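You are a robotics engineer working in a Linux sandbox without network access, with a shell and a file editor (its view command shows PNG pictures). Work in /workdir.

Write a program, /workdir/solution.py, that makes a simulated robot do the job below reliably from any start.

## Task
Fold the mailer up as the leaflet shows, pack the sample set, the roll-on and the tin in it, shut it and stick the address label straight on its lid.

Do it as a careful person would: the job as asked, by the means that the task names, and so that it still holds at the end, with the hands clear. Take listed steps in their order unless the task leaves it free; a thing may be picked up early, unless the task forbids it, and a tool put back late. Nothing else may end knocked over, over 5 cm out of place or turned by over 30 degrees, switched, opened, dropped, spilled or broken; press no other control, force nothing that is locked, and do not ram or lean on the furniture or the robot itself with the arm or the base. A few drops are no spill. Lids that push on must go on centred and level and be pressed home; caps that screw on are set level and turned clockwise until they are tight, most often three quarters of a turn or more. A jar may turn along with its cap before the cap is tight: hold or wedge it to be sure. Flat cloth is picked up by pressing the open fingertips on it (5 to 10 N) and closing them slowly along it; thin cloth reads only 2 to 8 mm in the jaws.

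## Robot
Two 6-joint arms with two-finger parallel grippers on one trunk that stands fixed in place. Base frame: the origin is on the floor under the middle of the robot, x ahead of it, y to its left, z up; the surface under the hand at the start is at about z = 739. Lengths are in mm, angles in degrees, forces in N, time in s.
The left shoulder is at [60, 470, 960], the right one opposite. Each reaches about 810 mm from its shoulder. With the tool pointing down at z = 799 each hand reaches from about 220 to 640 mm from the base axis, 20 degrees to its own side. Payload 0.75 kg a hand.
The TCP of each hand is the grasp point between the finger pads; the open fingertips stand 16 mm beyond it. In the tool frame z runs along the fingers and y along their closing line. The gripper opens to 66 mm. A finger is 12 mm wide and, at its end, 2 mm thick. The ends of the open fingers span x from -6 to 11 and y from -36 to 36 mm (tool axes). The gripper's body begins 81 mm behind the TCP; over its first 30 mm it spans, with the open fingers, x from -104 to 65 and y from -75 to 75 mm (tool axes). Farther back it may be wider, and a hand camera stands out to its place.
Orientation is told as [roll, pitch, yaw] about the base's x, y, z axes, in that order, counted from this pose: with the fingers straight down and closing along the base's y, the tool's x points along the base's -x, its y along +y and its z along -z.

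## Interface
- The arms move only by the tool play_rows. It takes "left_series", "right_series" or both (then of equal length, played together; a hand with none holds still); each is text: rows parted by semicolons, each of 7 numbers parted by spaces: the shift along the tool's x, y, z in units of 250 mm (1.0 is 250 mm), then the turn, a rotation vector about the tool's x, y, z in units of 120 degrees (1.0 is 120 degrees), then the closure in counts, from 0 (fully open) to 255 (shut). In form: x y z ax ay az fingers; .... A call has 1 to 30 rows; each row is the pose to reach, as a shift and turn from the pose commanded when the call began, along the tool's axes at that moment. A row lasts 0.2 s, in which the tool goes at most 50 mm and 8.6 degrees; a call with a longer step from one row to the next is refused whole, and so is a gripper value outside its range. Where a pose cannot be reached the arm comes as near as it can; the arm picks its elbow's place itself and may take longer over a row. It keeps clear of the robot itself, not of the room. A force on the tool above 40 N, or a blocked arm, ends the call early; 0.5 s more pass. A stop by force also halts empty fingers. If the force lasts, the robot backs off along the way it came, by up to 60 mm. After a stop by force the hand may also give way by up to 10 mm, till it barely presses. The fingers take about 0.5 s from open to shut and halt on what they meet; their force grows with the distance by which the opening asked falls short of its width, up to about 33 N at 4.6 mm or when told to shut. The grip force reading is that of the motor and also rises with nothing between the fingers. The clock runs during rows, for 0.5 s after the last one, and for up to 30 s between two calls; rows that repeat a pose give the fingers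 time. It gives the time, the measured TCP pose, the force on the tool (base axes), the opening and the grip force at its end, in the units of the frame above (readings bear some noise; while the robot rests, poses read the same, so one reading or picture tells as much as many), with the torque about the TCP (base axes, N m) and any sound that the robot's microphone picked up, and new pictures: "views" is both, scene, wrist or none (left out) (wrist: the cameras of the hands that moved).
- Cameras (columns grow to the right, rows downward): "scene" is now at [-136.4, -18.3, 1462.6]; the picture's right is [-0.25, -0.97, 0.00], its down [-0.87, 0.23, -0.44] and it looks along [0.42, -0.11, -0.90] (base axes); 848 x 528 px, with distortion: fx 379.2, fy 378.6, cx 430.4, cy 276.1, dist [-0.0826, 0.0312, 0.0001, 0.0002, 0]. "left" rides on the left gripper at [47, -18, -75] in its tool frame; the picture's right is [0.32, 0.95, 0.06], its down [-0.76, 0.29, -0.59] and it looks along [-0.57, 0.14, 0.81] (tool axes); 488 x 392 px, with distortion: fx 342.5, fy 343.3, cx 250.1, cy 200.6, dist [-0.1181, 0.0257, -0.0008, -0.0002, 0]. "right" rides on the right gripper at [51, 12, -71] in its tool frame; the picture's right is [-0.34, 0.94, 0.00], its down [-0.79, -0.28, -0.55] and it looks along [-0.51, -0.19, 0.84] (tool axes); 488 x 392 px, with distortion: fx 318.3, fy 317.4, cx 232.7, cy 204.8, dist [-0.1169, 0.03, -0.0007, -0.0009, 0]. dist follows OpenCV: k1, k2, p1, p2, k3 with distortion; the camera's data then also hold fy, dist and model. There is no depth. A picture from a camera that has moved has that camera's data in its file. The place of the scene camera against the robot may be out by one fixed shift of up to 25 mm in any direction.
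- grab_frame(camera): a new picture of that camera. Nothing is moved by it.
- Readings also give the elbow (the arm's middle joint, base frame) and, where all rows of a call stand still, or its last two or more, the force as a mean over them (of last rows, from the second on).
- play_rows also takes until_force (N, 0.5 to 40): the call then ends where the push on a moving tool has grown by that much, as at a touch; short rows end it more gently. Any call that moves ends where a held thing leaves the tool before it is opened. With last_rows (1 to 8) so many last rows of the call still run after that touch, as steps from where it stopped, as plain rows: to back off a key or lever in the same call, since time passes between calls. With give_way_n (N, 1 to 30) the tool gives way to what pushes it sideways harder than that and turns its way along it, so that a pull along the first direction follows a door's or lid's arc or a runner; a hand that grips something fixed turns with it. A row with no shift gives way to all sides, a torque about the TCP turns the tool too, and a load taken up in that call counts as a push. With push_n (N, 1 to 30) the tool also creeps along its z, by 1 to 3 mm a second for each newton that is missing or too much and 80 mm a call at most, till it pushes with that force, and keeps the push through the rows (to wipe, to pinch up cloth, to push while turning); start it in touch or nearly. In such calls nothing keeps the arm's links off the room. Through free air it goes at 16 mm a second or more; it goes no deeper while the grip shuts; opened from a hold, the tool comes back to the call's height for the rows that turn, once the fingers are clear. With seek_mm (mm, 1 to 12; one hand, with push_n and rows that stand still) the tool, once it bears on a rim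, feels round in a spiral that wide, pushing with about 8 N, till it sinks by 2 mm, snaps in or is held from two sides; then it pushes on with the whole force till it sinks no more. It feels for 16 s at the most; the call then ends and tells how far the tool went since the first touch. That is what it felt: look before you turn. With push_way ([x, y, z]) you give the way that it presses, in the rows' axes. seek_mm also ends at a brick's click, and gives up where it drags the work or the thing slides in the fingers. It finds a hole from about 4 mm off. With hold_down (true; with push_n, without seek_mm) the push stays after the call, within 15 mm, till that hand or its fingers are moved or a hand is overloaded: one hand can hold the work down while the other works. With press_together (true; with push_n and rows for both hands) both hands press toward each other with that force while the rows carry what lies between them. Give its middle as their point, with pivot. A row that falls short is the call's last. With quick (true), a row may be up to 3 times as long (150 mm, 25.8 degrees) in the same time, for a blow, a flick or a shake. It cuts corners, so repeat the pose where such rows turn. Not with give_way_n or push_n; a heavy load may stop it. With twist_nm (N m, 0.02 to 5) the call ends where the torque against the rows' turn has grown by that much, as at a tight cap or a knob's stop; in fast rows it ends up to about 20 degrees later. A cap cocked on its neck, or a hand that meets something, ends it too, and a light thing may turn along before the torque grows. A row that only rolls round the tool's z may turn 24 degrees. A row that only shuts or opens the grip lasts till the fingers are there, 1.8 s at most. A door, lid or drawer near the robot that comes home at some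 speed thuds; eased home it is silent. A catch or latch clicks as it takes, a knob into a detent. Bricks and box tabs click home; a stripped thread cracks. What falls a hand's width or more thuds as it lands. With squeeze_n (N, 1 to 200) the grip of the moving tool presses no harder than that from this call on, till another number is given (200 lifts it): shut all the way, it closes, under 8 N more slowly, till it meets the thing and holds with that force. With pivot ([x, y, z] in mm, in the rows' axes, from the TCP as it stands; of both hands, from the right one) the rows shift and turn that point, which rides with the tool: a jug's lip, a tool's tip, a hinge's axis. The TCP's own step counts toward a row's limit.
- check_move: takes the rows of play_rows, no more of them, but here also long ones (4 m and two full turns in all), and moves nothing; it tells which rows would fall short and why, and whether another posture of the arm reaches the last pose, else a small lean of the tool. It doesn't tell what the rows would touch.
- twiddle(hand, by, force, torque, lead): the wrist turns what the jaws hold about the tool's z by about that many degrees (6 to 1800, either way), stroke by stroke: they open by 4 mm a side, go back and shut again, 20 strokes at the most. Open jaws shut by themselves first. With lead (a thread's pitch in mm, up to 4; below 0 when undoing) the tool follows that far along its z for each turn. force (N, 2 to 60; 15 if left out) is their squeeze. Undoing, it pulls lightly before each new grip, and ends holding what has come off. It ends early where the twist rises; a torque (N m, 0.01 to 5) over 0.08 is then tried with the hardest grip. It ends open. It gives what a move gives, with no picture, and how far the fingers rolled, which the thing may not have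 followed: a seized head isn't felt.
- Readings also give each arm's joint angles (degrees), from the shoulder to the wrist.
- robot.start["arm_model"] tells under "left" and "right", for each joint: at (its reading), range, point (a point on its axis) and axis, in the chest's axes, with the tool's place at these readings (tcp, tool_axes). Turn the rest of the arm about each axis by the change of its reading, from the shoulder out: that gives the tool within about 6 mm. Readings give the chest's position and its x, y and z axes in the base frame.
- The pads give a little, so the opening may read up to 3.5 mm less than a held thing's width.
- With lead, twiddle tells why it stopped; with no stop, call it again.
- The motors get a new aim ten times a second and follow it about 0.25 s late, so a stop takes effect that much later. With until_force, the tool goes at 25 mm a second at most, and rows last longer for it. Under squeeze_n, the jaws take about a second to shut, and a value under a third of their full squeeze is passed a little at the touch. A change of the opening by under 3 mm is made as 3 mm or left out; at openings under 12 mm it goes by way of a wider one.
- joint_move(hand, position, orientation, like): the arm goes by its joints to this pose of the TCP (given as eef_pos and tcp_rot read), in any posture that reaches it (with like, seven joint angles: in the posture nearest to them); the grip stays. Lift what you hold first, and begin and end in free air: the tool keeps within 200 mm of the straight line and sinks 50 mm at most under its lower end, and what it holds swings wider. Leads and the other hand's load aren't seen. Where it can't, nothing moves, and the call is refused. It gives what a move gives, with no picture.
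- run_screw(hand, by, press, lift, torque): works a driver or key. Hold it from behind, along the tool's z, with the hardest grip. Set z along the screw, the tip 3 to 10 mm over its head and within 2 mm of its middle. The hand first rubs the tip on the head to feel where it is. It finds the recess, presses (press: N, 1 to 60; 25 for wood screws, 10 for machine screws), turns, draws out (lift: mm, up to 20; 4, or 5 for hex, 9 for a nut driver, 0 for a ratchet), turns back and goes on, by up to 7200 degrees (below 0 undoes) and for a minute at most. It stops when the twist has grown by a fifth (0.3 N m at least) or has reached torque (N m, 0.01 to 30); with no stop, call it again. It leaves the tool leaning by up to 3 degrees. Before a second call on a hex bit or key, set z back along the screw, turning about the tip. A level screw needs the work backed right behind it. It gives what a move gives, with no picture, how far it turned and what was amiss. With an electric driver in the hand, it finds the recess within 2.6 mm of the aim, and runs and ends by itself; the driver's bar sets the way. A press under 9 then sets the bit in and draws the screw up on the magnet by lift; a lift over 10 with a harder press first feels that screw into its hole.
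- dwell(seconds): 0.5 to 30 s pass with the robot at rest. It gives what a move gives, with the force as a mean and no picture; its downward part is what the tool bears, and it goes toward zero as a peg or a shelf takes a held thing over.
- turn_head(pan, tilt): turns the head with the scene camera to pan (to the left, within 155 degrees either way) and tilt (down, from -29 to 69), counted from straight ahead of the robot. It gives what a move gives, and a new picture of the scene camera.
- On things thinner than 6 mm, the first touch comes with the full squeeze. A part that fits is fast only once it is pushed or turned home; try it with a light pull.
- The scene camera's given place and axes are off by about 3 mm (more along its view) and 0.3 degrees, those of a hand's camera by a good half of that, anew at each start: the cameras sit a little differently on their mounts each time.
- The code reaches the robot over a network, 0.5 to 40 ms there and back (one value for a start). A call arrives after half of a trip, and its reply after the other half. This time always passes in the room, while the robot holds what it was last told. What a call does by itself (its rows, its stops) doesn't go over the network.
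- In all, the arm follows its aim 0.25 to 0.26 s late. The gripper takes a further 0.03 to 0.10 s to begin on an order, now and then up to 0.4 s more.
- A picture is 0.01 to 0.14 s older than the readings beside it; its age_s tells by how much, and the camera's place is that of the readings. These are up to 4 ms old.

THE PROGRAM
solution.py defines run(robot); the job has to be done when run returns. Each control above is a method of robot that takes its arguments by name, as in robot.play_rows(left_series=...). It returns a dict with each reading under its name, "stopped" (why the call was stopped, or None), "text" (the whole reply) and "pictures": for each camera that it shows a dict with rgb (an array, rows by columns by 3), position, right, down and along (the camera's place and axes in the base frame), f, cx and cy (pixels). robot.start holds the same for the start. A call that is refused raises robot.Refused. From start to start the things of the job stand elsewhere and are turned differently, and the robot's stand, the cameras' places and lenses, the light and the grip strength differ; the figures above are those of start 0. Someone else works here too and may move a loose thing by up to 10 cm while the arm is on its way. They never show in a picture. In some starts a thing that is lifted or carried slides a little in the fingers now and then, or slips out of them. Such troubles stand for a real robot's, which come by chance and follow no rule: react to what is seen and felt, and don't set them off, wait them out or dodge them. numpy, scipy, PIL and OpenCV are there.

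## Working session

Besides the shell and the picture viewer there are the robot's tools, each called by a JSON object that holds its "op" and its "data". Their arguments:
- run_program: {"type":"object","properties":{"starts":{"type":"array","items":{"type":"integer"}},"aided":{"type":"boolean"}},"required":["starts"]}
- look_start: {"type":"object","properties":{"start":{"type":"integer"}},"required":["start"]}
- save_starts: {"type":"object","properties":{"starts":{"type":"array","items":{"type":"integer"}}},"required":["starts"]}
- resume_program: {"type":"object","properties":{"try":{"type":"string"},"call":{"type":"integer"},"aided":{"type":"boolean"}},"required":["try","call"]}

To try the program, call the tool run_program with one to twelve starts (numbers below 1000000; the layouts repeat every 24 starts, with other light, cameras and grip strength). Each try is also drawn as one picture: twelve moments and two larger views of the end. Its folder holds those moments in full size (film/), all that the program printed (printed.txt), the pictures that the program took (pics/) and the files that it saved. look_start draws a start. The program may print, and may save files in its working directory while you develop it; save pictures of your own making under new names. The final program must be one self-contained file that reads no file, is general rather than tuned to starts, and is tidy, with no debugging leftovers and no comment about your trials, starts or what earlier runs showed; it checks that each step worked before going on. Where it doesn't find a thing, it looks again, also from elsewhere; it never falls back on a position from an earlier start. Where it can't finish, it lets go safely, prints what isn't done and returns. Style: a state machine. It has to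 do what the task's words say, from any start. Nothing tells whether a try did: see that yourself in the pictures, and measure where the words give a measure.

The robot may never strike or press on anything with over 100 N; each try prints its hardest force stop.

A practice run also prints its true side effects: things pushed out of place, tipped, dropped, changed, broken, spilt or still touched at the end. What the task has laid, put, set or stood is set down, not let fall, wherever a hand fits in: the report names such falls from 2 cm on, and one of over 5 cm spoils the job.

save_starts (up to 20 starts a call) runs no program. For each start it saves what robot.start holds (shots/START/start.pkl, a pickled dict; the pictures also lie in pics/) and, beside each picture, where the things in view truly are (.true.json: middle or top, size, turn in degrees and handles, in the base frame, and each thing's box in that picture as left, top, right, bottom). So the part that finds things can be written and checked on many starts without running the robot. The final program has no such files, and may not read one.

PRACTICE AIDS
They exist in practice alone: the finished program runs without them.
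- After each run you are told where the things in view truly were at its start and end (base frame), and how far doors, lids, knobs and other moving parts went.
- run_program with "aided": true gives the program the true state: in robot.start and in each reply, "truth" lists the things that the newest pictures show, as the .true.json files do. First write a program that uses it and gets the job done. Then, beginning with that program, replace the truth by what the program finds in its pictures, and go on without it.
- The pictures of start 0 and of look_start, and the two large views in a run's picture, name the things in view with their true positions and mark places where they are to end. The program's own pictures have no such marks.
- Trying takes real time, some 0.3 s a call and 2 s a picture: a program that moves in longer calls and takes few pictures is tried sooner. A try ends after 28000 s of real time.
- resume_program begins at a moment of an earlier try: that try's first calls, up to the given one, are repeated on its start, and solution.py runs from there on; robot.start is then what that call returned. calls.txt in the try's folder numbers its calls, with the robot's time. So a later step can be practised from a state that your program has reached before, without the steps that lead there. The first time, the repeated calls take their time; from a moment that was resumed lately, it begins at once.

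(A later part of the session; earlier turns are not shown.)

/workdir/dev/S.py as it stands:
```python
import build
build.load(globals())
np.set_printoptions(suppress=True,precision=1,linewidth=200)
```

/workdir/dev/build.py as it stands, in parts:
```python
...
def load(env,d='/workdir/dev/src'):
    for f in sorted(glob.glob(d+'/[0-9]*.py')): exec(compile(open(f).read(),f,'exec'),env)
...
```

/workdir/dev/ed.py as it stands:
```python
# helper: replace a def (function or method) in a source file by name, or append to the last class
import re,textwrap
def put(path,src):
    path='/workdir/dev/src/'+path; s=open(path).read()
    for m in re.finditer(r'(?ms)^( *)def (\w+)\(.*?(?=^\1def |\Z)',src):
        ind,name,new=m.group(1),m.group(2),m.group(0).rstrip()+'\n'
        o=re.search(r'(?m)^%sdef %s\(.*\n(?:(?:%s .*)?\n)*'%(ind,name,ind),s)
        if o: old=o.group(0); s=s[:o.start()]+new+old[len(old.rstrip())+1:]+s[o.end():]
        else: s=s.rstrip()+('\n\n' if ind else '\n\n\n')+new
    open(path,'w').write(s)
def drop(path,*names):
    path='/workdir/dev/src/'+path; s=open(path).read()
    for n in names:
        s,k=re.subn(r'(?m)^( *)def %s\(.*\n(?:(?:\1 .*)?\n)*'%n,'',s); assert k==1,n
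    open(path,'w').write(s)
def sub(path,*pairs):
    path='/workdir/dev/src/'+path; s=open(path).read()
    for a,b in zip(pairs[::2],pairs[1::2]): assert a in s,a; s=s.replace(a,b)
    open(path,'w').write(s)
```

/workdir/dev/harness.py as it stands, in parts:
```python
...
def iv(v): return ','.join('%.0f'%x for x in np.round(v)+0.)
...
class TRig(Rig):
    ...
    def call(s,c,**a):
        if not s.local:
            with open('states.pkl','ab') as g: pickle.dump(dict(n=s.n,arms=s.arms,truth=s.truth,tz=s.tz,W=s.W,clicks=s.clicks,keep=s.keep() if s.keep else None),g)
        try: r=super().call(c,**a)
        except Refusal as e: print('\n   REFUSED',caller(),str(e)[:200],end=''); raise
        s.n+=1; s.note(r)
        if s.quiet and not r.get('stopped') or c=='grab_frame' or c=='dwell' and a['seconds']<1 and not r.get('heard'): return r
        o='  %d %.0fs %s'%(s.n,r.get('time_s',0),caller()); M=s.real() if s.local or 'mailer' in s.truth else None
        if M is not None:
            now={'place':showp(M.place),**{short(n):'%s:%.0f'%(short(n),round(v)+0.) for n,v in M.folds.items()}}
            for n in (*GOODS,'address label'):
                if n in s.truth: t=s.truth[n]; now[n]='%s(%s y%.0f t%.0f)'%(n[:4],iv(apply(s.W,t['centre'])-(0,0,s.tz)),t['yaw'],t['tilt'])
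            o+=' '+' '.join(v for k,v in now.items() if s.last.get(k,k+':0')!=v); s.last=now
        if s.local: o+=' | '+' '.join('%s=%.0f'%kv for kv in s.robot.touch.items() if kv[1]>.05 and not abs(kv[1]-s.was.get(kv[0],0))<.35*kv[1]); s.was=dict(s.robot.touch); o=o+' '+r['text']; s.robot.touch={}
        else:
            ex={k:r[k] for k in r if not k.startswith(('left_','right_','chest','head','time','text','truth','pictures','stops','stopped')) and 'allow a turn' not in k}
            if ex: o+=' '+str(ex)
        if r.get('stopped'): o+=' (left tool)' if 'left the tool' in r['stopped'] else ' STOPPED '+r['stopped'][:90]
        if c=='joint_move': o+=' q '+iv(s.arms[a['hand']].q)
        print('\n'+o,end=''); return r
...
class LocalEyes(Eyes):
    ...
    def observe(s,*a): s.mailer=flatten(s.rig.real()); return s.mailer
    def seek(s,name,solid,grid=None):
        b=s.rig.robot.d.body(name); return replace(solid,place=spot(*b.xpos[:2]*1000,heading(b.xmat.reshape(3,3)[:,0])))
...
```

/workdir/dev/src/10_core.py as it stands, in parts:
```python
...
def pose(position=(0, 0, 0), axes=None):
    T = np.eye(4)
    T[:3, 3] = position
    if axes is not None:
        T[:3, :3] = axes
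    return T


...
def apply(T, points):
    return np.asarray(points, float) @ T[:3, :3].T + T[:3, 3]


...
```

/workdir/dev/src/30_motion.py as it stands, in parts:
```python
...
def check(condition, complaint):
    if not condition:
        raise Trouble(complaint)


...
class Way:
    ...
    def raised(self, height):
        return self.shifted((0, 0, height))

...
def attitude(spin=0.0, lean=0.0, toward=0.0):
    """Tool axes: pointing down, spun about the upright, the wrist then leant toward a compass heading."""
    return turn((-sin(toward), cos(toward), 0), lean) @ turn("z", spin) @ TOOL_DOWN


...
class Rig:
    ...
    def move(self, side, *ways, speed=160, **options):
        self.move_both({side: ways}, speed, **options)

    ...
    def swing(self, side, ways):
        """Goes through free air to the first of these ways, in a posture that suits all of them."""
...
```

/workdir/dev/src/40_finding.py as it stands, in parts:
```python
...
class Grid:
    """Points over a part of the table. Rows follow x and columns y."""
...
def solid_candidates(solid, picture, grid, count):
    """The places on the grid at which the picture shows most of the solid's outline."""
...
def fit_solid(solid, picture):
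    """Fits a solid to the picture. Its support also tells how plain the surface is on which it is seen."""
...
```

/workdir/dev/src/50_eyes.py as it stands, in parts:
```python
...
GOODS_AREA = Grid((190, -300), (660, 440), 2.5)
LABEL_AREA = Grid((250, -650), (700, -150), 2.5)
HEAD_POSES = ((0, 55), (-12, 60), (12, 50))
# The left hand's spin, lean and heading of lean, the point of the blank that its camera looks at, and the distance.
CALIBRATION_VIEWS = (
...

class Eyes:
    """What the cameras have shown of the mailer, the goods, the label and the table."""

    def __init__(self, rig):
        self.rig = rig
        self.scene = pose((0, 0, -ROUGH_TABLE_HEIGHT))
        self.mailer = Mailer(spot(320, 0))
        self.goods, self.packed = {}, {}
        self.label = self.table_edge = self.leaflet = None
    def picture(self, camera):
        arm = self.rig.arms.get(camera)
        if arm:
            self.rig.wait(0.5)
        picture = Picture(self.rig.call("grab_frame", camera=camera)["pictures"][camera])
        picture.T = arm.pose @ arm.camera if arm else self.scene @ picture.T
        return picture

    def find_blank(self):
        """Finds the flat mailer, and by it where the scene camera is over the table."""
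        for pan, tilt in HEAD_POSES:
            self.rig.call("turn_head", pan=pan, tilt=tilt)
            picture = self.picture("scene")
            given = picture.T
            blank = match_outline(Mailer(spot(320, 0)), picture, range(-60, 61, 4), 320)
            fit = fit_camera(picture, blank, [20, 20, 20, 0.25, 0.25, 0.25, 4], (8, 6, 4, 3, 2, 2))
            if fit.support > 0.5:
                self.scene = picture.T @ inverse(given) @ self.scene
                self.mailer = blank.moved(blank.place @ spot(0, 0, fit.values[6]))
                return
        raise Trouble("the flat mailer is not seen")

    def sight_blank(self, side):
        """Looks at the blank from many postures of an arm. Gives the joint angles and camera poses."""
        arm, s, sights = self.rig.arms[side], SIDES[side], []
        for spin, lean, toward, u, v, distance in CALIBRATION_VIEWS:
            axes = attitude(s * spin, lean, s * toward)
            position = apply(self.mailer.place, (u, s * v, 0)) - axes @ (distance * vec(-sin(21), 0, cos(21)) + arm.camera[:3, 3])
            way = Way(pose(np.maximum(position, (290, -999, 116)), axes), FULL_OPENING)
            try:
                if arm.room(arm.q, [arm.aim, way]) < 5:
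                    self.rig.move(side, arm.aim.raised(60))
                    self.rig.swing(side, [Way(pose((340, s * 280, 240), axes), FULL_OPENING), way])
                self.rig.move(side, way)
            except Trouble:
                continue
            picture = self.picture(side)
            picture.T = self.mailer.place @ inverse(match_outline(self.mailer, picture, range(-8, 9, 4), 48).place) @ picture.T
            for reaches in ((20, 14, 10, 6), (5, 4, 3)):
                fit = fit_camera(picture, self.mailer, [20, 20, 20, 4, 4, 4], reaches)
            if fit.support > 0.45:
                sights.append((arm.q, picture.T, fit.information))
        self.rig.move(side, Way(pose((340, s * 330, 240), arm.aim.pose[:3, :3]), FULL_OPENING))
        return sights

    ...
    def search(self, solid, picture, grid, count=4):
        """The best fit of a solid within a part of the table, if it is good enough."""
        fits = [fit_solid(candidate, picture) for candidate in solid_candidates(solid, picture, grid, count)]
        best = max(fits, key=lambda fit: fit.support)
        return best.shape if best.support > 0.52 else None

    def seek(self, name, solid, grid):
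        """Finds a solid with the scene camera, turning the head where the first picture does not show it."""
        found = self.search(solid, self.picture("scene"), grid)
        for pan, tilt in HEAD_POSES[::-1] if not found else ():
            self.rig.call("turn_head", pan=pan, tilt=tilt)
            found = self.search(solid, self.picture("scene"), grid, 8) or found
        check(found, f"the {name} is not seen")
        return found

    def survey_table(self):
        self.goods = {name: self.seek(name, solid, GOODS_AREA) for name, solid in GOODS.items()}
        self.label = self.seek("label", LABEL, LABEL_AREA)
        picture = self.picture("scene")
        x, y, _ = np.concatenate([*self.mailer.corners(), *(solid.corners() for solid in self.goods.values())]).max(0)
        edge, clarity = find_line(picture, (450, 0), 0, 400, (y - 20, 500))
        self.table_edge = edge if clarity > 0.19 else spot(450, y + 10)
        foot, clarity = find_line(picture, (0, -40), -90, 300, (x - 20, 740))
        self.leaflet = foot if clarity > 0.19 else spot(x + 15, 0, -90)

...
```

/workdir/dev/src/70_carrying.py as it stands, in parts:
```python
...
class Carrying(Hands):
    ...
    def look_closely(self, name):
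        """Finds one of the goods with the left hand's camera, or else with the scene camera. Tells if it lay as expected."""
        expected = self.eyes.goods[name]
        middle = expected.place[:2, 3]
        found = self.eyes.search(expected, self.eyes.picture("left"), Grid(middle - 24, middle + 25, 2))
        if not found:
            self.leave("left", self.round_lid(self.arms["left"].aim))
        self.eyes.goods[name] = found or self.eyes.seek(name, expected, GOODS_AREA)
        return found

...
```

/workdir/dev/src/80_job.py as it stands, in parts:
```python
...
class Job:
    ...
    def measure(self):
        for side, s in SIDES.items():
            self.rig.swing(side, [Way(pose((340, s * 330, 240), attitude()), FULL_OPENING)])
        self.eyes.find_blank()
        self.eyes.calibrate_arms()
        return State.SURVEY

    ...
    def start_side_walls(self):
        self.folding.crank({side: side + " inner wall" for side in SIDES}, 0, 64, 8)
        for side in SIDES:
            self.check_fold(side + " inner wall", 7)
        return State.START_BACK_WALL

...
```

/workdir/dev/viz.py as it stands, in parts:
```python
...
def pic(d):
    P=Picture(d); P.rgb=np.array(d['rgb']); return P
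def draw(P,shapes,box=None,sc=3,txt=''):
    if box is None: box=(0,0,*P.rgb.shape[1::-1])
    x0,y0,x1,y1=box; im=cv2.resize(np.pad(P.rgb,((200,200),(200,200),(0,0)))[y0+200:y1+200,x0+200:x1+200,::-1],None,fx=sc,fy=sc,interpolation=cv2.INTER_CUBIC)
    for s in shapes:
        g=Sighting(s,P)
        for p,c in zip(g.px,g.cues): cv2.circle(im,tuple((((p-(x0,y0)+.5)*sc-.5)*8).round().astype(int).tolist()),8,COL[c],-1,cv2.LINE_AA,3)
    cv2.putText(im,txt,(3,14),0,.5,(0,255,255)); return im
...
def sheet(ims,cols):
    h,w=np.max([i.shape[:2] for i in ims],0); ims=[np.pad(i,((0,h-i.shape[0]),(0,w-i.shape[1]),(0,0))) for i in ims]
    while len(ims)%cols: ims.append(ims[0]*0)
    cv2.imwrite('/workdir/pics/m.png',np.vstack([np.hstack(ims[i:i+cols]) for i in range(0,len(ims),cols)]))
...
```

```bash
cd /workdir/runs && for k in 0 2 7 9; do echo "=== $k"; cut -c1-220 053_start$k/out.txt | grep -v '^  [0-9]' | tail -22; done
```

```text
=== 0
# 81 measure:63 (305 -66 y-14)  ERR 0,0,0 
## 81 0s SURVEY 
# 082_scene sample set (461 196 y58) ERR 2,0,1
# 083_scene roll-on (315 266 y-45) ERR 2,2,0
# 084_scene tin (560 295 y0) ERR 1,-2,0
# 085_scene address label (389 -347 y-20) ERR -2,0,-1
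## 86 0s LAY_OUT 
# 090_left sample set 
# 092_scene sample set (461 196 y57) ERR 2,0,0LAY_OUT: the sample set has been moved
#! recover
## 96 120s LAY_OUT 
# 100_left sample set 
# 102_scene sample set (461 196 y57) ERR 2,0,0LAY_OUT: the sample set has been moved
#! recover
## 106 130s LAY_OUT 
# 110_left sample set 
# 112_scene sample set (461 196 y57) ERR 2,0,0LAY_OUT: the sample set has been moved
#! recover
## 116 140s LAY_OUT 
# 120_left sample set 
# 122_scene sample set (461 196 y57) ERR 1,0,0LAY_OUT: the sample set has been moved
#! recover
=== 2
# 072_scene address label (487 -441 y-37) ERR 1,0,0
## 73 0s LAY_OUT 
# 080_scene roll-on (554 146 y27) ERR 0,1,1
# 084_left roll-on (555 147 y26) ERR 1,2,0
# 093_left roll-on (525 186 y-90) ERR -2,1,0
## 94 123s LAY_OUT 
# 101_scene sample set (473 62 y56) ERR -1,1,0
# 105_left sample set 
# 107_scene sample set (473 62 y56) ERR -1,1,0LAY_OUT: the sample set has been moved
#! recover
## 111 166s LAY_OUT 
# 115_left sample set 
# 117_scene sample set (473 62 y56) ERR -1,1,0LAY_OUT: the sample set has been moved
#! recover
## 121 177s LAY_OUT 
# 125_left sample set 
# 127_scene sample set (473 62 y56) ERR -1,1,0LAY_OUT: the sample set has been moved
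#! recover
## 131 188s LAY_OUT 
# 135_left sample set 
# 137_scene sample set (473 62 y56) ERR -1,1,0LAY_OUT: the sample set has been moved
#! recover
=== 7
# 099_scene address label 
# 101_scene address label 
# 103_scene address label SURVEY: the label is not seen
#! recover
## 107 127s SURVEY 
# 108_scene sample set (471 145 y-86) ERR 0,-3,0
# 109_scene roll-on (600 119 y-54) ERR 1,-1,0
# 110_scene tin (364 50 y0) ERR 0,-1,0
# 111_scene address label 
# 113_scene address label 
# 115_scene address label 
# 117_scene address label SURVEY: the label is not seen
#! recover
## 121 137s SURVEY 
# 122_scene sample set (472 145 y-85) ERR 0,-3,1
# 123_scene roll-on (600 119 y-54) ERR 1,-1,0
# 124_scene tin (364 50 y0) ERR 0,-1,0
# 125_scene address label 
# 127_scene address label 
# 129_scene address label 
# 131_scene address label SURVEY: the label is not seen
#! recover
=== 9

## 0 0s MEASURE 
# sights left 2MEASURE: the left camera's views of the blank do not agree
#! recover
## 17 23s MEASURE 
# sights left 2MEASURE: the left camera's views of the blank do not agree
#! recover
## 34 44s MEASURE 
# sights left 2MEASURE: the left camera's views of the blank do not agree
#! recover
## 51 65s MEASURE 
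# sights left 2MEASURE: the left camera's views of the blank do not agree
#! recover
```

```bash
cd /workdir/dev && cat >> viz.py <<'EOF'
def K(run,name):
    d=pickle.load(open(glob.glob('/workdir/runs/%s*/k_%s*'%(run,name.replace('k_','').replace('.pkl','')))[0],'rb')); p=dict(d['pic']); p['rgb']=cv2.imdecode(p['rgb'],1); P=pic(p); P.T=d['T']; P.d=d; return P
EOF
cat > t20.py <<'EOF'
from harness import *
from viz import *
ims=[]
for run,n in (('053_start0','090'),('053_start2','105')):
    P=K(run,n); t=P.d['truth']['sample set']; m=apply(P.d['W'],t['centre'])[:2]; s=replace(GOODS['sample set'],size=vec(*t['size'][:2]))
    fits=[fit_solid(c,P) for c in solid_candidates(s,P,Grid(m-24,m+25,2),4)]; print(t['size'],[(round(f.support,2),iv(f.shape.place[:2,3]-m),iv(f.shape.size)) for f in fits])
    ims.append(draw(P,[max(fits,key=lambda f:f.support).shape],None,1))
P=K('053_start7','111'); ims.append(draw(P,[],(360,0,848,392),1))
sheet(ims,3)
EOF
python3 t20.py; ls ../runs/053_start9 | head -20
```

```text
[85.0, 52.0, 16.0] [(np.float32(0.15), '6,24', '85,52'), (np.float32(0.24), '21,10', '87,53'), (np.float32(0.21), '-22,23', '85,52'), (np.float32(0.18), '26,-18', '83,52')]
[85.0, 52.0, 16.0] [(np.float32(0.19), '26,5', '85,51'), (np.float32(0.42), '-16,-22', '86,51'), (np.float32(0.32), '21,-18', '86,52'), (np.float32(0.18), '-23,24', '86,53')]
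built.py
calls.txt
exp.py
film
film.png
k_004_scene.pkl
k_007_left.pkl
k_012_left.pkl
k_021_scene.pkl
k_024_left.pkl
k_029_left.pkl
k_038_scene.pkl
k_041_left.pkl
k_046_left.pkl
k_055_scene.pkl
k_058_left.pkl
k_063_left.pkl
out.txt
pics
printed.txt
```

View /workdir/pics/m.png

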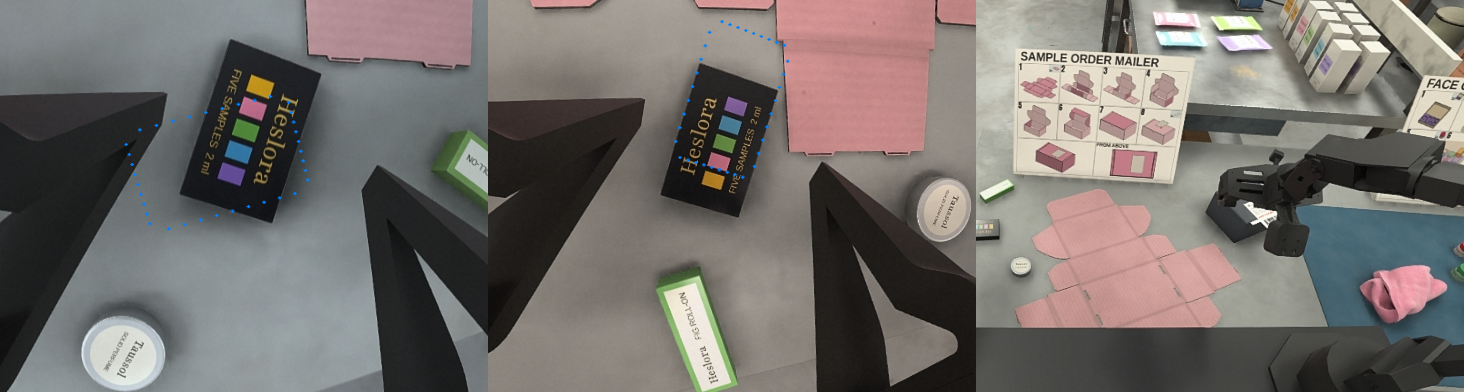

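```bash
cd /workdir/dev && cat > e_.py <<'EOF'
from ed import *
sub('50_eyes.py','''                    self.rig.move(side, arm.aim.raised(60))
                    self.rig.swing(side, [Way(pose((340, s * 280, 240), axes), FULL_OPENING), way])''','''                    self.rig.move(side, aloft(side, arm.aim.pose[:3, :3]))
                    self.rig.swing(side, [aloft(side, axes), way])''',
'''        self.rig.move(side, Way(pose((340, s * 330, 240), arm.aim.pose[:3, :3]), FULL_OPENING))
        return sights''','''        self.rig.move(side, aloft(side, arm.aim.pose[:3, :3]))
        self.clear_view(side)
        return sights''',
'''class Eyes:''','''def aloft(side, axes, x=340, y=300):
    return Way(pose((x, SIDES[side] * y, 240), axes), FULL_OPENING)


class Eyes:''',
'''    def find_blank(self):''','''    def clear_view(self, side):
        self.rig.swing(side, [aloft(side, attitude(), 330, 440)])

    def find_blank(self):''',
'HEAD_POSES = ((0, 55), (-12, 60), (12, 50))','HEAD_POSES = ((0, 55), (-12, 60), (12, 50))\nLOOKOUTS = ((330, 440), (430, 300), (360, 130))',
'def seek(self, name, solid, grid)','def seek(self, name, solid, grid, side)','self.seek(name, solid, GOODS_AREA)','self.seek(name, solid, GOODS_AREA, "left")','LABEL, LABEL_AREA)','LABEL, LABEL_AREA, "right")')
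put('50_eyes.py','''
    def seek(self, name, solid, grid, side):
        """Finds a solid with the scene camera. Failing that, a free hand goes from place to place and both cameras look."""
        def pictures():
            yield self.picture("scene")
            for lookout in LOOKOUTS:
                self.rig.swing(side, [aloft(side, attitude(), *lookout)])
                yield from map(self.picture, ("scene", side))

        found = next(filter(None, (self.search(solid, picture, grid) for picture in pictures())), None)
        check(found, f"the {name} is not seen")
        return found
''')
sub('70_carrying.py','GOODS_AREA)','GOODS_AREA, "left")','Grid(middle - 24, middle + 25, 2)','Grid(middle - 70, middle + 71, 2)')
sub('80_job.py','''        for side, s in SIDES.items():
            self.rig.swing(side, [Way(pose((340, s * 330, 240), attitude()), FULL_OPENING)])''','''        for side in SIDES:
            self.eyes.clear_view(side)''')
EOF
python3 e_.py; sed -i 's/def seek(s,name,solid,grid=None)/def seek(s,name,solid,*a)/; s/s.rig.reply.get(.time_s.,0),s.state.name/getattr(s.rig,"t",0),s.state.name/; s/s.n+=1; s.note(r)/s.n+=1; s.note(r); s.t=r.get("time_s",getattr(s,"t",0))/' harness.py; grep -A60 '## 73' ../runs/053_start2/out.txt | head -34 | cut -c1-170
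```

```text
## 73 0s LAY_OUT 
  74 94s come_over:94 (314 -143 y-15) samp(533,3,8 y-124 t0) roll(580,126,8 y-154 t0) tin(326,154,8 y53 t0) addr(486,-441,76 y-127 t0) q 44,-7,122,-10,37,14
  75 96s come_over:95  [L lag 1,0,0 F -8,5,-1 o0]
  76 98s touch_down:98 roll(581,126,8 y-154 t0) [L lag -1,2,1 F -4,2,10 o0]
  77 99s touch_down:99 roll(580,126,8 y-154 t0) [L lag -1,1,1 F 6,-6,0 o0]
  78 101s drag:107 roll(554,145,8 y-154 t0) [L lag -2,3,0 F 7,-5,1 o0]
  79 104s draw_nearer:127  [L lag 0,0,2 F 4,-2,0 o0]
# 080_scene roll-on (554 146 y27) ERR 0,1,1
  81 107s come_over:94  q 43,7,101,-5,71,69
  82 109s come_over:95  [L lag -2,3,-4 F -4,3,1 o66]
# 084_left roll-on (555 147 y26) ERR 1,2,0
  85 111s carry:145  [L lag 0,2,-2 F -3,4,1 o46]
  86 112s carry:146  [L lag -3,2,-2 F -9,7,4 o46]
  87 113s carry:148  [L lag 0,0,0 F -7,7,1 o31]
  88 116s carry:151 roll(528,184,44 y-90 t0) [L lag 0,0,-1 F -7,6,1 o30]
  89 118s carry:152 roll(526,185,8 y-90 t0) [L lag -1,0,0 F -10,6,7 o30]
  90 119s carry:154 roll(527,185,8 y-90 t0) [L lag 0,-1,-1 F -6,5,3 o40]
  91 120s park:165  [L lag -1,-3,3 F 0,0,-3 o66]
# 093_left roll-on (525 186 y-90) ERR -2,1,0
  94 123s park:167  [L lag -1,-2,1 F 5,-4,0 o66]
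## 94 123s LAY_OUT 
  95 143s come_over:94  q 40,-11,132,9,19,-15
  96 146s come_over:95  [L lag -2,-2,0 F -6,6,1 o0]
  97 148s touch_down:98  [L lag 1,-3,2 F 6,-6,8 o0]
  98 148s touch_down:99  [L lag 0,0,0 F -2,4,7 o0]
  99 151s drag:107 samp(474,61,8 y-124 t0) [L lag -1,2,1 F 4,-6,2 o0]
  100 154s draw_nearer:127  [L lag 1,-1,1 F 4,-1,-1 o0]
# 101_scene sample set (473 62 y56) ERR -1,1,0
  102 157s come_over:94  q 26,9,103,30,75,69
  103 159s come_over:95  [L lag -4,-3,-1 F -10,7,2 o66]
# 105_left sample set 
  106 162s look_closely:107  [L lag 1,-1,1 F 5,-3,1 o66]
# 107_scene sample set (473 62 y56) ERR -1,1,0LAY_OUT: the sample set has been moved
#! recover
```

{"op": "run_program", "data": {"starts": [0,2,7,9], "aided": true}}

```text
start 0: the program ran to its end; ended at 640 s after 411 calls; force stops 0; side effects: wj mailer left dust is still touched; picture: runs/054_start0/film.png
truly, at the start (base frame, mm): mailer middle [309.0, -64.0, 741.0], turned -104.0 degrees; sample set middle [464.0, 198.0, 747.0], turned 57.0 degrees; mailer inside top [313.0, -65.0, 742.0], turned -104.0 degrees; roll-on middle [317.0, 266.0, 748.0], turned -45.0 degrees; tin middle [563.0, 298.0, 747.0], turned 45.0 degrees; address label middle [395.0, -345.0, 815.0], turned -109.0 degrees; mailer left inner wall middle [359.0, 141.0, 741.0], turned to 0.0 degrees (shut 90.0, open 0.0); mailer left wall top middle [350.0, 104.0, 741.0], turned to 0.0 degrees (shut 90.0, open 0.0); mailer back wall middle [401.0, -86.0, 741.0], turned to -0.0 degrees (shut 90.0, open 0.0); mailer right back ear middle [370.0, -204.0, 741.0], turned to 0.0 degrees (shut 90.0, open 0.0); mailer right outer wall middle [277.0, -194.0, 741.0], turned to -0.0 degrees (shut 90.0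, open 0.0); mailer left outer wall middle [341.0, 66.0, 741.0], turned to -0.0 degrees (shut 90.0, open 0.0); mailer right wall top middle [268.0, -232.0, 741.0], turned to 0.0 degrees (shut 90.0, open 0.0); mailer front wall middle [217.0, -41.0, 741.0], turned to 0.0 degrees (shut 90.0, open 0.0); mailer lid middle [491.0, -108.0, 741.0], turned to -0.0 degrees (shut 90.0, open 0.0); mailer left back ear middle [428.0, 32.0, 741.0], turned to 0.0 degrees (shut 90.0, open 0.0)
truly, at the end (base frame, mm): mailer middle [345.0, 226.0, 777.0], turned -68.0 degrees; sample set middle [535.0, 197.0, 747.0], turned 90.0 degrees; mailer inside top [347.0, 227.0, 781.0], turned -68.0 degrees; address label middle [395.0, -345.0, 814.0], turned -109.0 degrees; mailer left lid wing middle [352.0, 350.0, 942.0], turned to -1.8 degrees (shut 90.0, open 0.0); mailer lid middle [393.0, 244.0, 941.0], turned to 0.6 degrees (shut 90.0, open 0.0); mailer tuck flap middle [396.0, 244.0, 1030.0], turned to 0.5 degrees (shut 90.0, open 0.0); mailer left back ear middle [339.0, 353.0, 848.0], turned to 14.2 degrees (shut 90.0, open 0.0); mailer back wall middle [390.0, 244.0, 848.0], turned to 50.4 degrees (shut 90.0, open 0.0); mailer left outer wall middle [295.0, 351.0, 778.0], turned to -0.4 degrees (shut 90.0, open 0.0); mailer left wall top middle [280.0, 387.0, 778.0], turned to 1.4 degrees (shut 90.0, open 0.0); mailer left inner wall middle [260.0, 418.0, 788.0], turned to 17.7 degrees (shut 90.0, open 0.0); mailer right lid wing middle [436.0, 139.0, 940.0], turned to -0.9 degrees (shut 90.0, open 0.0); mailer right back ear middle [401.0, 145.0, 847.0], turned to 87.2 degrees (shut 90.0, open 0.0); mailer left front ear middle [232.0, 312.0, 765.0], turned to -8.8 degrees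 (shut 90.0, open 0.0); label feeder middle [436.0, -359.0, 777.0], turned -109.0 degrees
truly, parts that move: mailer left inner wall turns from 90 (shut) to 0 (open) degrees: 0 at the start, 0 to 46.5 on the way, 17.7 at the end; mailer left wall top turns from 90 (shut) to 0 (open) degrees: 0 at the start, 0 to 11.8 on the way, 1.4 at the end; mailer back wall turns from 90 (shut) to 0 (open) degrees: -0 at the start, -0 to 90.9 on the way, 50.4 at the end; mailer right back ear turns from 90 (shut) to 0 (open) degrees: 0 at the start, 0 to 147.6 on the way, 87.2 at the end; mailer right outer wall turns from 90 (shut) to 0 (open) degrees: -0 at the start, -0.1 to 90.5 on the way, 89.8 at the end; mailer left outer wall turns from 90 (shut) to 0 (open) degrees: -0 at the start, -0.4 to 2.7 on the way, -0.4 at the end; mailer right wall top turns from 90 (shut) to 0 (open) degrees: 0 at the start, 0 to 62 on the way, 50.6 at the end; mailer front wall turns from 90 (shut) to 0 (open) degrees: 0 at the start, 0 to 147.1 on the way, 85.9 at the end

start 2: the program ran to its end; ended at 229 s after 181 calls; force stops 0; side effects: none; picture: runs/054_start2/film.png
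truly, at the start (base frame, mm): mailer middle [315.0, -145.0, 733.0], turned -105.0 degrees; sample set middle [534.0, 1.0, 740.0], turned -124.0 degrees; mailer inside top [319.0, -146.0, 735.0], turned -105.0 degrees; roll-on middle [581.0, 124.0, 740.0], turned -154.0 degrees; tin middle [327.0, 152.0, 739.0], turned 53.0 degrees; address label middle [487.0, -443.0, 807.0], turned -127.0 degrees; mailer left inner wall middle [369.0, 59.0, 733.0], turned to 0.0 degrees (shut 90.0, open 0.0); mailer right back ear middle [374.0, -286.0, 733.0], turned to 0.0 degrees (shut 90.0, open 0.0); mailer left wall top middle [360.0, 22.0, 733.0], turned to -0.0 degrees (shut 90.0, open 0.0); mailer right lid wing middle [467.0, -303.0, 733.0], turned to 0.0 degrees (shut 90.0, open 0.0); mailer back wall middle [406.0, -169.0, 733.0], turned to -0.0 degrees (shut 90.0, open 0.0); mailer left outer wall middle [349.0, -15.0, 733.0], turned to 0.0 degrees (shut 90.0, open 0.0); mailer lid middle [496.0, -193.0, 733.0], turned to 0.0 degrees (shut 90.0, open 0.0); mailer left front ear middle [256.0, -4.0, 733.0], turned to 0.0 degrees (shut 90.0, open 0.0); mailer right outer wall middle [280.0, -274.0, 733.0], turned to 0.0 degrees (shut 90.0, open 0.0); mailer right wall top middle [270.0, -312.0, 733.0], turned to -0.0 degrees (shut 90.0, open 0.0)
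truly, at the end (base frame, mm): mailer middle [315.0, -145.0, 733.0], turned -105.0 degrees; sample set middle [534.0, 1.0, 740.0], turned -124.0 degrees; mailer inside top [319.0, -146.0, 735.0], turned -105.0 degrees; roll-on middle [547.0, 168.0, 747.0], turned -142.0 degrees; tin middle [327.0, 152.0, 739.0], turned 53.0 degrees; address label middle [487.0, -443.0, 807.0], turned -127.0 degrees; mailer right back ear middle [374.0, -286.0, 733.0], turned to 0.0 degrees (shut 90.0, open 0.0); mailer right wall top middle [270.0, -312.0, 733.0], turned to -0.0 degrees (shut 90.0, open 0.0); mailer right inner wall middle [260.0, -349.0, 733.0], turned to -0.0 degrees (shut 90.0, open 0.0); mailer right outer wall middle [280.0, -274.0, 733.0], turned to 0.0 degrees (shut 90.0, open 0.0); mailer right lid wing middle [467.0, -303.0, 733.0], turned to 0.0 degrees (shut 90.0, open 0.0); mailer left inner wall middle [369.0, 59.0, 733.0], turned to 0.0 degrees (shut 90.0, open 0.0); label feeder middle [522.0, -469.0, 769.0], turned -127.0 degrees; mailer back wall middle [406.0, -169.0, 733.0], turned to -0.0 degrees (shut 90.0, open 0.0); mailer right front ear middle [194.0, -238.0, 733.0], turned to 0.0 degrees (shut 90.0, open 0.0); mailer left wall top middle [360.0, 22.0, 733.0], turned to -0.0 degrees (shut 90.0, open 0.0)
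truly, parts that move: mailer left inner wall turns from 90 (shut) to 0 (open) degrees: 0 at the start, 0 to 0 on the way, 0 at the end; mailer right back ear turns from 90 (shut) to 0 (open) degrees: 0 at the start, 0 to 0 on the way, 0 at the end; mailer left wall top turns from 90 (shut) to 0 (open) degrees: -0 at the start, -0 to -0 on the way, -0 at the end; mailer right lid wing turns from 90 (shut) to 0 (open) degrees: 0 at the start, 0 to 0 on the way, 0 at the end; mailer back wall turns from 90 (shut) to 0 (open) degrees: -0 at the start, -0 to -0 on the way, -0 at the end; mailer left outer wall turns from 90 (shut) to 0 (open) degrees: 0 at the start, 0 to 0 on the way, 0 at the end; mailer lid turns from 90 (shut) to 0 (open) degrees: 0 at the start, 0 to 0 on the way, 0 at the end; mailer left front ear turns from 90 (shut) to 0 (open) degrees: 0 at the start, 0 to 0 on the way, 0 at the end

start 7: the program ran to its end; ended at 677 s after 429 calls; force stops 0; side effects: wj mailer lid is still touched; wj mailer left dust is still touched; picture: runs/054_start7/film.png
truly, at the start (base frame, mm): mailer middle [302.0, -187.0, 735.0], turned -69.0 degrees; sample set middle [472.0, 148.0, 741.0], turned 94.0 degrees; mailer inside top [306.0, -185.0, 736.0], turned -69.0 degrees; roll-on middle [600.0, 120.0, 741.0], turned 126.0 degrees; tin middle [365.0, 51.0, 741.0], turned -89.0 degrees; address label middle [470.0, -496.0, 808.0], turned -65.0 degrees; mailer right outer wall middle [349.0, -312.0, 735.0], turned to -0.0 degrees (shut 90.0, open 0.0); mailer left inner wall middle [228.0, 11.0, 735.0], turned to 0.0 degrees (shut 90.0, open 0.0); mailer right back ear middle [432.0, -267.0, 735.0], turned to 0.0 degrees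 (shut 90.0, open 0.0); mailer left wall top middle [241.0, -25.0, 735.0], turned to 0.0 degrees (shut 90.0, open 0.0); mailer back wall middle [391.0, -153.0, 735.0], turned to -0.0 degrees (shut 90.0, open 0.0); mailer right wall top middle [363.0, -348.0, 735.0], turned to 0.0 degrees (shut 90.0, open 0.0); mailer left back ear middle [346.0, -40.0, 735.0], turned to 0.0 degrees (shut 90.0, open 0.0); mailer right front ear middle [258.0, -333.0, 735.0], turned to -0.0 degrees (shut 90.0, open 0.0); mailer left outer wall middle [255.0, -61.0, 735.0], turned to -0.0 degrees (shut 90.0, open 0.0); mailer front wall middle [214.0, -220.0, 735.0], turned to 0.0 degrees (shut 90.0, open 0.0)
truly, at the end (base frame, mm): mailer middle [344.0, 189.0, 768.0], turned -63.0 degrees; sample set middle [553.0, 85.0, 741.0], turned 125.0 degrees; mailer inside top [346.0, 190.0, 771.0], turned -63.0 degrees; roll-on middle [600.0, 120.0, 741.0], turned 126.0 degrees; tin middle [535.0, 179.0, 741.0], turned -64.0 degrees; address label middle [470.0, -496.0, 808.0], turned -65.0 degrees; mailer left lid wing middle [344.0, 317.0, 929.0], turned to -1.4 degrees (shut 90.0, open 0.0); mailer lid middle [395.0, 216.0, 929.0], turned to 0.6 degrees (shut 90.0, open 0.0); mailer tuck flap middle [400.0, 218.0, 1018.0], turned to -0.0 degrees (shut 90.0, open 0.0); mailer left back ear middle [329.0, 317.0, 835.0], turned to 13.9 degrees (shut 90.0, open 0.0); mailer back wall middle [390.0, 212.0, 837.0], turned to 50.8 degrees (shut 90.0, open 0.0); mailer left outer wall middle [284.0, 308.0, 767.0], turned to -0.6 degrees (shut 90.0, open 0.0); mailer right lid wing middle [447.0, 114.0, 930.0], turned to 0.2 degrees (shut 90.0, open 0.0); mailer left wall top middle [266.0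, 343.0, 766.0], turned to 1.4 degrees (shut 90.0, open 0.0); mailer left inner wall middle [244.0, 373.0, 775.0], turned to 17.1 degrees (shut 90.0, open 0.0); mailer right back ear middle [410.0, 114.0, 838.0], turned to 84.6 degrees (shut 90.0, open 0.0)
truly, parts that move: mailer right outer wall turns from 90 (shut) to 0 (open) degrees: -0 at the start, -0 to 90.5 on the way, 89.4 at the end; mailer left inner wall turns from 90 (shut) to 0 (open) degrees: 0 at the start, 0 to 45 on the way, 17.1 at the end; mailer right back ear turns from 90 (shut) to 0 (open) degrees: 0 at the start, 0 to 143.4 on the way, 84.6 at the end; mailer left wall top turns from 90 (shut) to 0 (open) degrees: 0 at the start, 0 to 13.5 on the way, 1.4 at the end; mailer back wall turns from 90 (shut) to 0 (open) degrees: -0 at the start, -0 to 91 on the way, 50.8 at the end; mailer right wall top turns from 90 (shut) to 0 (open) degrees: 0 at the start, 0 to 60.8 on the way, 51.2 at the end; mailer left back ear turns from 90 (shut) to 0 (open) degrees: 0 at the start, 0 to 50.7 on the way, 13.9 at the end; mailer right front ear turns from 90 (shut) to 0 (open) degrees: -0 at the start, -25.7 to 142.4 on the way, 89.5 at the end

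start 9: the program ran to its end; ended at 783 s after 493 calls; force stops 1, the hardest at 40 N; side effects: wj mailer left inner is still touched; picture: runs/054_start9/film.png
truly, at the start (base frame, mm): mailer middle [262.0, -52.0, 732.0], turned -126.0 degrees; sample set middle [572.0, 109.0, 739.0], turned 55.0 degrees; mailer inside top [265.0, -54.0, 734.0], turned -126.0 degrees; roll-on middle [447.0, 184.0, 739.0], turned -39.0 degrees; tin middle [259.0, 183.0, 739.0], turned 109.0 degrees; address label middle [542.0, -378.0, 806.0], turned -79.0 degrees; mailer back wall middle [339.0, -108.0, 732.0], turned to -0.0 degrees (shut 90.0, open 0.0); mailer left inner wall middle [387.0, 119.0, 732.0], turned to 0.0 degrees (shut 90.0, open 0.0); mailer lid middle [413.0, -163.0, 732.0], turned to -0.0 degrees (shut 90.0, open 0.0); mailer right back ear middle [266.0, -205.0, 732.0], turned to 0.0 degrees (shut 90.0, open 0.0); mailer left wall top middle [364.0, 88.0, 732.0], turned to 0.0 degrees (shut 90.0, open 0.0); mailer left back ear middle [409.0, -9.0, 732.0], turned to 0.0 degrees (shut 90.0, open 0.0); mailer right lid wing middle [346.0, -254.0, 732.0], turned to 0.0 degrees (shut 90.0, open 0.0); mailer left outer wall middle [341.0, 56.0, 732.0], turned to -0.0 degrees (shut 90.0, open 0.0); mailer right outer wall middle [183.0, -160.0, 732.0], turned to -0.0 degrees (shut 90.0, open 0.0); mailer left front ear middle [259.0, 101.0, 732.0], turned to -0.0 degrees (shut 90.0, open 0.0)
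truly, at the end (base frame, mm): mailer middle [384.0, -144.0, 733.0], turned -86.0 degrees; sample set middle [572.0, 109.0, 739.0], turned 55.0 degrees; mailer inside top [388.0, -143.0, 734.0], turned -86.0 degrees; roll-on middle [506.0, 246.0, 739.0], turned 125.0 degrees; tin middle [605.0, 236.0, 739.0], turned -161.0 degrees; mailer left front ear middle [343.0, -49.0, 768.0], turned to 85.4 degrees (shut 90.0, open 0.0); mailer left back ear middle [410.0, -45.0, 767.0], turned to 87.3 degrees (shut 90.0, open 0.0); mailer left wall top middle [373.0, 0.0, 790.0], turned to 50.7 degrees (shut 90.0, open 0.0); mailer left outer wall middle [375.0, -22.0, 760.0], turned to 49.2 degrees (shut 90.0, open 0.0); mailer left inner wall middle [373.0, -1.0, 828.0], turned to -10.1 degrees (shut 90.0, open 0.0); mailer front wall middle [324.0, -148.0, 768.0], turned to 88.0 degrees (shut 90.0, open 0.0); mailer back wall middle [444.0, -139.0, 768.0], turned to 89.1 degrees (shut 90.0, open 0.0); mailer left lid wing middle [437.0, -26.0, 861.0], turned to -1.2 degrees (shut 90.0, open 0.0); mailer lid middle [445.0, -139.0, 861.0], turned to 0.2 degrees (shut 90.0, open 0.0); mailer right inner wall middle [391.0, -235.0, 770.0], turned to 98.6 degrees (shut 90.0, open 0.0); mailer right outer wall middle [392.0, -242.0, 768.0], turned to 89.7 degrees (shut 90.0, open 0.0)
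truly, parts that move: mailer back wall turns from 90 (shut) to 0 (open) degrees: -0 at the start, -0.2 to 91.2 on the way, 89.1 at the end; mailer left inner wall turns from 90 (shut) to 0 (open) degrees: 0 at the start, -17.5 to 22.6 on the way, -10.1 at the end; mailer lid turns from 90 (shut) to 0 (open) degrees: -0 at the start, -0.8 to 0.8 on the way, 0.2 at the end; mailer right back ear turns from 90 (shut) to 0 (open) degrees: 0 at the start, 0 to 144 on the way, 89.5 at the end; mailer left wall top turns from 90 (shut) to 0 (open) degrees: 0 at the start, -0.3 to 82.3 on the way, 50.7 at the end; mailer left back ear turns from 90 (shut) to 0 (open) degrees: 0 at the start, 0 to 149 on the way, 87.3 at the end; mailer right lid wing turns from 90 (shut) to 0 (open) degrees: 0 at the start, 0 to 2.3 on the way, 1.3 at the end; mailer left outer wall turns from 90 (shut) to 0 (open) degrees: -0 at the start, -0.1 to 89.8 on the way, 49.2 at the end
```

```bash
cd /workdir/runs && for k in 0 2 7 9; do echo "=== $k"; cut -c1-200 054_start$k/out.txt | grep -v '^  [0-9]' | grep -v '_scene\|recover$' | tail -42; done
```

```text
=== 0
# 155 crank:170 (308 -62 y-2)  ERR 0,0,0 
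# 163 crank:176 (308 -63 y-2) lbe:18 ERR 0,0,-1 
# 174 lift_back_wall:193 (308 -63 y-2)  ERR 0,0,-1 
# 183 lift_back_wall:199 (307 -63 y-2) bw:38 lbe:26 ERR 0,0,0 
## 184 258s MOVE_UP 
# 193 slide_blank:125 (378 28 y5)  ERR 0,-1,0 MOVE_UP: the blank has not followed the fingers
## 197 281s MOVE_UP 
# 204 slide_blank:125 (394 40 y0)  ERR 0,-1,0 
## 204 291s START_FRONT_WALL 
# 209 lift_front_wall:213 (394 40 y0) bw:33 ERR -1,-1,0 
# 214 lift_front_wall:214 (394 40 y0) bw:33 ERR 0,-1,0 
# 224 lift_front_wall:224 (396 40 y0) fw:33 ERR 0,-1,0 
## 225 325s FOLD_FRONT_WALL 
# 235 fold_front_wall:240 (396 40 y0)  ERR -1,-1,0 
# 242 fold_front_wall:245 (399 41 y1) fw:87 lfe:-10 rfe:-10 ERR 0,0,0 fw-31 lfe+35 rfe+12
## 243 363s FOLD_RIGHT_EARS 
# 253 hold_back_wall:260 (399 41 y1)  ERR 1,-1,0 
# 261 slide_held:134 (399 94 y2) lbe:7 ERR 1,0,-1 lbe-6
# 266 roll_in:285 (399 94 y1) rbe:0 ERR 0,-1,0 
# 273 roll_in:289 (401 97 y1) rbe:88 ERR 0,-1,0 
# 279 twist:308 (401 96 y1) rfe:-10 ERR 1,0,0 
# 286 twist:313 (402 96 y2) rfe:86 ERR 0,-1,0 rfe-86
## 287 457s ROLL_RIGHT_SIDE 
# 292 raise_side:337 (401 96 y2)  ERR 1,-1,0 
# 298 raise_side:341 (401 96 y2) row:54 riw:33 ERR 0,0,-1 
# 302 roll_side:356 (400 97 y2) rwt:51 riw:125 ERR 1,-1,-1 rwt+39 riw-35 [R lag 2,1,-2 F -3,-5,7 o9]ROLL_RIGHT_SIDE: the right arm does not reach [371.  15.  28.]

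## 303 484s ROLL_RIGHT_SIDE 
# 308 raise_side:337 (400 95 y2) rwt:24 riw:74 ERR 1,0,0 rwt+27 riw+51
# 314 raise_side:341 (400 95 y2) row:50 riw:74 ERR 0,0,-1 
# 318 roll_side:356 (398 94 y2) rwt:53 riw:125 ERR 1,-1,-1 rwt+37 riw-35
# 336 roll_side:137 (397 92 y2)  ERR 2,0,0 ROLL_RIGHT_SIDE: the tabs have not clicked in
## 338 534s ROLL_RIGHT_SIDE 
# 343 raise_side:337 (397 92 y2) row:52 rwt:34 riw:74 ERR 1,0,0 row+40 rwt+19 riw+51
# 349 raise_side:341 (396 92 y2) row:52 riw:74 ERR 2,0,0 
# 353 roll_side:356 (395 91 y1) rwt:58 riw:121 ERR 1,0,0 rwt+32 riw-31
# 371 roll_side:137 (393 90 y1)  ERR 1,0,0 ROLL_RIGHT_SIDE: the tabs have not clicked in
## 373 586s ROLL_RIGHT_SIDE 
# 378 raise_side:337 (393 90 y1) rwt:34 riw:74 ERR 1,0,0 rwt+24 riw+47
# 384 raise_side:341 (393 90 y1) row:52 riw:74 ERR 1,0,0 
# 388 roll_side:356 (392 90 y1) rwt:55 riw:124 ERR 0,-1,0 rwt+35 riw-34
# 406 roll_side:137 (391 88 y1)  ERR 2,0,0 ROLL_RIGHT_SIDE: the tabs have not clicked in
=== 2

## 0 0s MEASURE 
# sights left 7
# sights right 10
# gauge -1,1
# 75 measure:63 (314 -144 y-15)  ERR 0,0,0 
## 75 108s SURVEY 
## 80 108s LAY_OUT 
# 091_left roll-on 
# 095_left roll-on 
# 099_left roll-on LAY_OUT: the roll-on is not seen
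## 103 141s LAY_OUT 
# 114_left roll-on (554 169 y37) ERR 7,0,-1
# 118_left roll-on 
# 124_left roll-on 
# 128_left roll-on 
# 132_left roll-on LAY_OUT: the roll-on is not seen
## 136 182s LAY_OUT 
# 140_left roll-on 
# 146_left roll-on 
# 150_left roll-on 
# 154_left roll-on LAY_OUT: the roll-on is not seen
## 158 206s LAY_OUT 
# 162_left roll-on 
# 168_left roll-on 
# 172_left roll-on 
# 176_left roll-on LAY_OUT: the roll-on is not seen
=== 7
# 153 crank:170 (306 -140 y3)  ERR 0,0,0 
# 161 crank:176 (306 -140 y3) lbe:15 ERR 0,0,0 
# 172 lift_back_wall:193 (306 -140 y3)  ERR -1,-1,0 
# 181 lift_back_wall:199 (305 -140 y4) bw:38 lbe:28 ERR 0,0,-1 
## 182 264s MOVE_UP 
# 191 slide_blank:125 (385 26 y2)  ERR 0,-1,0 MOVE_UP: the blank has not followed the fingers
## 195 288s MOVE_UP 
# 202 slide_blank:125 (397 39 y0)  ERR -1,-1,0 
## 202 298s START_FRONT_WALL 
# 207 lift_front_wall:213 (397 39 y0) bw:33 ERR 0,-1,0 
# 212 lift_front_wall:214 (397 39 y0) bw:33 ERR 0,0,0 
# 222 lift_front_wall:224 (398 39 y0) fw:33 ERR 0,-2,0 
## 223 333s FOLD_FRONT_WALL 
# 233 fold_front_wall:240 (398 38 y0)  ERR 0,-1,0 
# 240 fold_front_wall:245 (406 41 y2) fw:87 lfe:-11 rfe:-11 ERR 0,0,0 rfe+5
## 241 372s FOLD_RIGHT_EARS 
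# 251 hold_back_wall:260 (406 41 y2)  ERR 0,0,0 
# 259 slide_held:134 (399 40 y0) lbe:7 ERR 0,0,0 lbe-6
# 264 roll_in:285 (399 40 y0) rbe:0 ERR -1,0,0 
# 271 roll_in:289 (402 43 y1) rbe:85 ERR -1,-1,0 
# 277 twist:308 (402 43 y1) rfe:-11 ERR 0,-1,0 
# 284 twist:313 (405 43 y2) rfe:84 ERR 0,-1,0 
## 285 466s ROLL_RIGHT_SIDE 
# 290 raise_side:337 (405 43 y1)  ERR -1,-2,1 
# 296 raise_side:341 (405 43 y1) row:56 riw:31 ERR -2,-1,0 
# 300 roll_side:356 (405 44 y1) rwt:52 riw:125 ERR -1,-1,0 rwt+37 riw-35
# 318 roll_side:137 (405 40 y1)  ERR 0,0,0 ROLL_RIGHT_SIDE: the tabs have not clicked in
## 320 518s ROLL_RIGHT_SIDE 
# 325 raise_side:337 (405 40 y1) rwt:33 riw:72 ERR -1,-1,0 rwt+19 riw+52
# 331 raise_side:341 (405 40 y1) row:51 riw:72 ERR -1,-1,0 
# 335 roll_side:356 (404 40 y1) rwt:58 riw:122 ERR 0,-1,0 rwt+32 riw-31
# 353 roll_side:137 (401 37 y1)  ERR 1,0,0 ROLL_RIGHT_SIDE: the tabs have not clicked in
## 355 569s ROLL_RIGHT_SIDE 
# 360 raise_side:337 (402 38 y1) rwt:34 riw:72 ERR 0,-1,0 rwt+24 riw+49
# 366 raise_side:341 (402 38 y1) row:51 riw:72 ERR -1,-1,0 
# 371 roll_side:356 (400 38 y1) rwt:58 riw:122 ERR 1,-1,0 rwt+32 riw-31
# 389 roll_side:137 (397 35 y1)  ERR 1,0,0 ROLL_RIGHT_SIDE: the tabs have not clicked in
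## 391 622s ROLL_RIGHT_SIDE 
# 396 raise_side:337 (398 35 y0) rwt:34 riw:72 ERR 0,0,1 rwt+22 riw+48
# 402 raise_side:341 (397 35 y0) row:51 riw:72 ERR 1,0,1 
# 406 roll_side:356 (396 35 y0) rwt:58 riw:122 ERR 0,-1,0 rwt+32 riw-31
# 424 roll_side:137 (394 34 y0)  ERR 1,0,0 ROLL_RIGHT_SIDE: the tabs have not clicked in
=== 9
# 302 lift_front_wall:214 (396 39 y0) bw:33 ERR 0,-1,-1 
# 312 lift_front_wall:224 (398 37 y-1) fw:32 ERR 1,-1,0 
## 313 439s FOLD_FRONT_WALL 
# 323 fold_front_wall:240 (399 37 y-1)  ERR 1,0,0 
# 330 fold_front_wall:245 (403 39 y1) fw:86 lfe:-9 rfe:-9 ERR 2,-1,-1 
## 331 478s FOLD_RIGHT_EARS 
# 341 hold_back_wall:260 (403 39 y1)  ERR 1,-1,-1 
# 349 slide_held:134 (400 40 y1) lbe:7 ERR 1,-1,0 lbe-7
# 354 roll_in:285 (400 40 y1) rbe:0 ERR 1,-1,0 
# 361 roll_in:289 (404 43 y1) rbe:84 ERR 0,-1,0 
# 367 twist:308 (404 43 y1) rfe:-9 ERR 0,-1,0 
# 374 twist:313 (406 42 y2) rfe:85 ERR 0,-1,0 rfe-85
## 375 570s ROLL_RIGHT_SIDE 
# 380 raise_side:337 (406 42 y2)  ERR 0,-1,0 
# 386 raise_side:341 (406 42 y2) row:80 riw:11 ERR 0,-1,0 
# 390 roll_side:356 (406 43 y2) rwt:94 riw:69 ERR 1,-1,0 riw+21
# 400 roll_side:137 (406 43 y2)  ERR 1,0,-1 
## 400 617s FOLD_LEFT_EARS 
# 403 slide_held:134 (380 -15 y-1)  ERR 0,-1,0 
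# 413 roll_in:285 (380 -15 y-1) lbe:15 rwt:81 riw:99 ERR 0,-1,0 rwt+13 riw-29
# 420 roll_in:289 (380 -16 y-1) lbe:148 ERR 1,-1,0 
## 423 662s FOLD_LEFT_EARS 
# 428 roll_in:285 (380 -16 y-1) lbe:86 ERR 0,-1,0 
# 435 roll_in:289 (381 -16 y-1) lbe:148 ERR 0,-1,-1 
# 441 twist:308 (381 -16 y-1) lfe:-9 ERR 0,0,0 
# 448 twist:313 (380 -15 y-1) lfe:86 ERR 0,-1,-1 
## 449 721s ROLL_LEFT_SIDE 
# 454 raise_side:337 (380 -15 y-1)  ERR 1,-1,-1 
# 460 raise_side:341 (380 -15 y-1) low:0 liw:8 ERR 0,-1,-1 
## 464 748s ROLL_LEFT_SIDE 
# 469 raise_side:337 (383 -18 y-1) lwt:49 liw:-10 ERR 0,-1,-1 lwt-42 liw+18
# 475 raise_side:341 (382 -43 y4) low:48 liw:-11 ERR 1,24,-1 liw+76
# 479 roll_side:356 (385 -105 y10) low:51 lwt:65 liw:-7 lfe:86 ERR 0,58,-1 low+39 lwt+25 liw+97

## 482 776s ROLL_LEFT_SIDE 
   REFUSED raise_side:337 joint_move was refused: it found no way there; nothing moved
   REFUSED raise_side:337 joint_move was refused: it found no way there; nothing movedROLL_LEFT_SIDE: joint_move was refused: it found no way there; nothing moved

## 484 778s ROLL_LEFT_SIDE 
   REFUSED raise_side:337 joint_move was refused: it found no way there; nothing moved
   REFUSED raise_side:337 joint_move was refused: it found no way there; nothing movedROLL_LEFT_SIDE: joint_move was refused: it found no way there; nothing moved
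```

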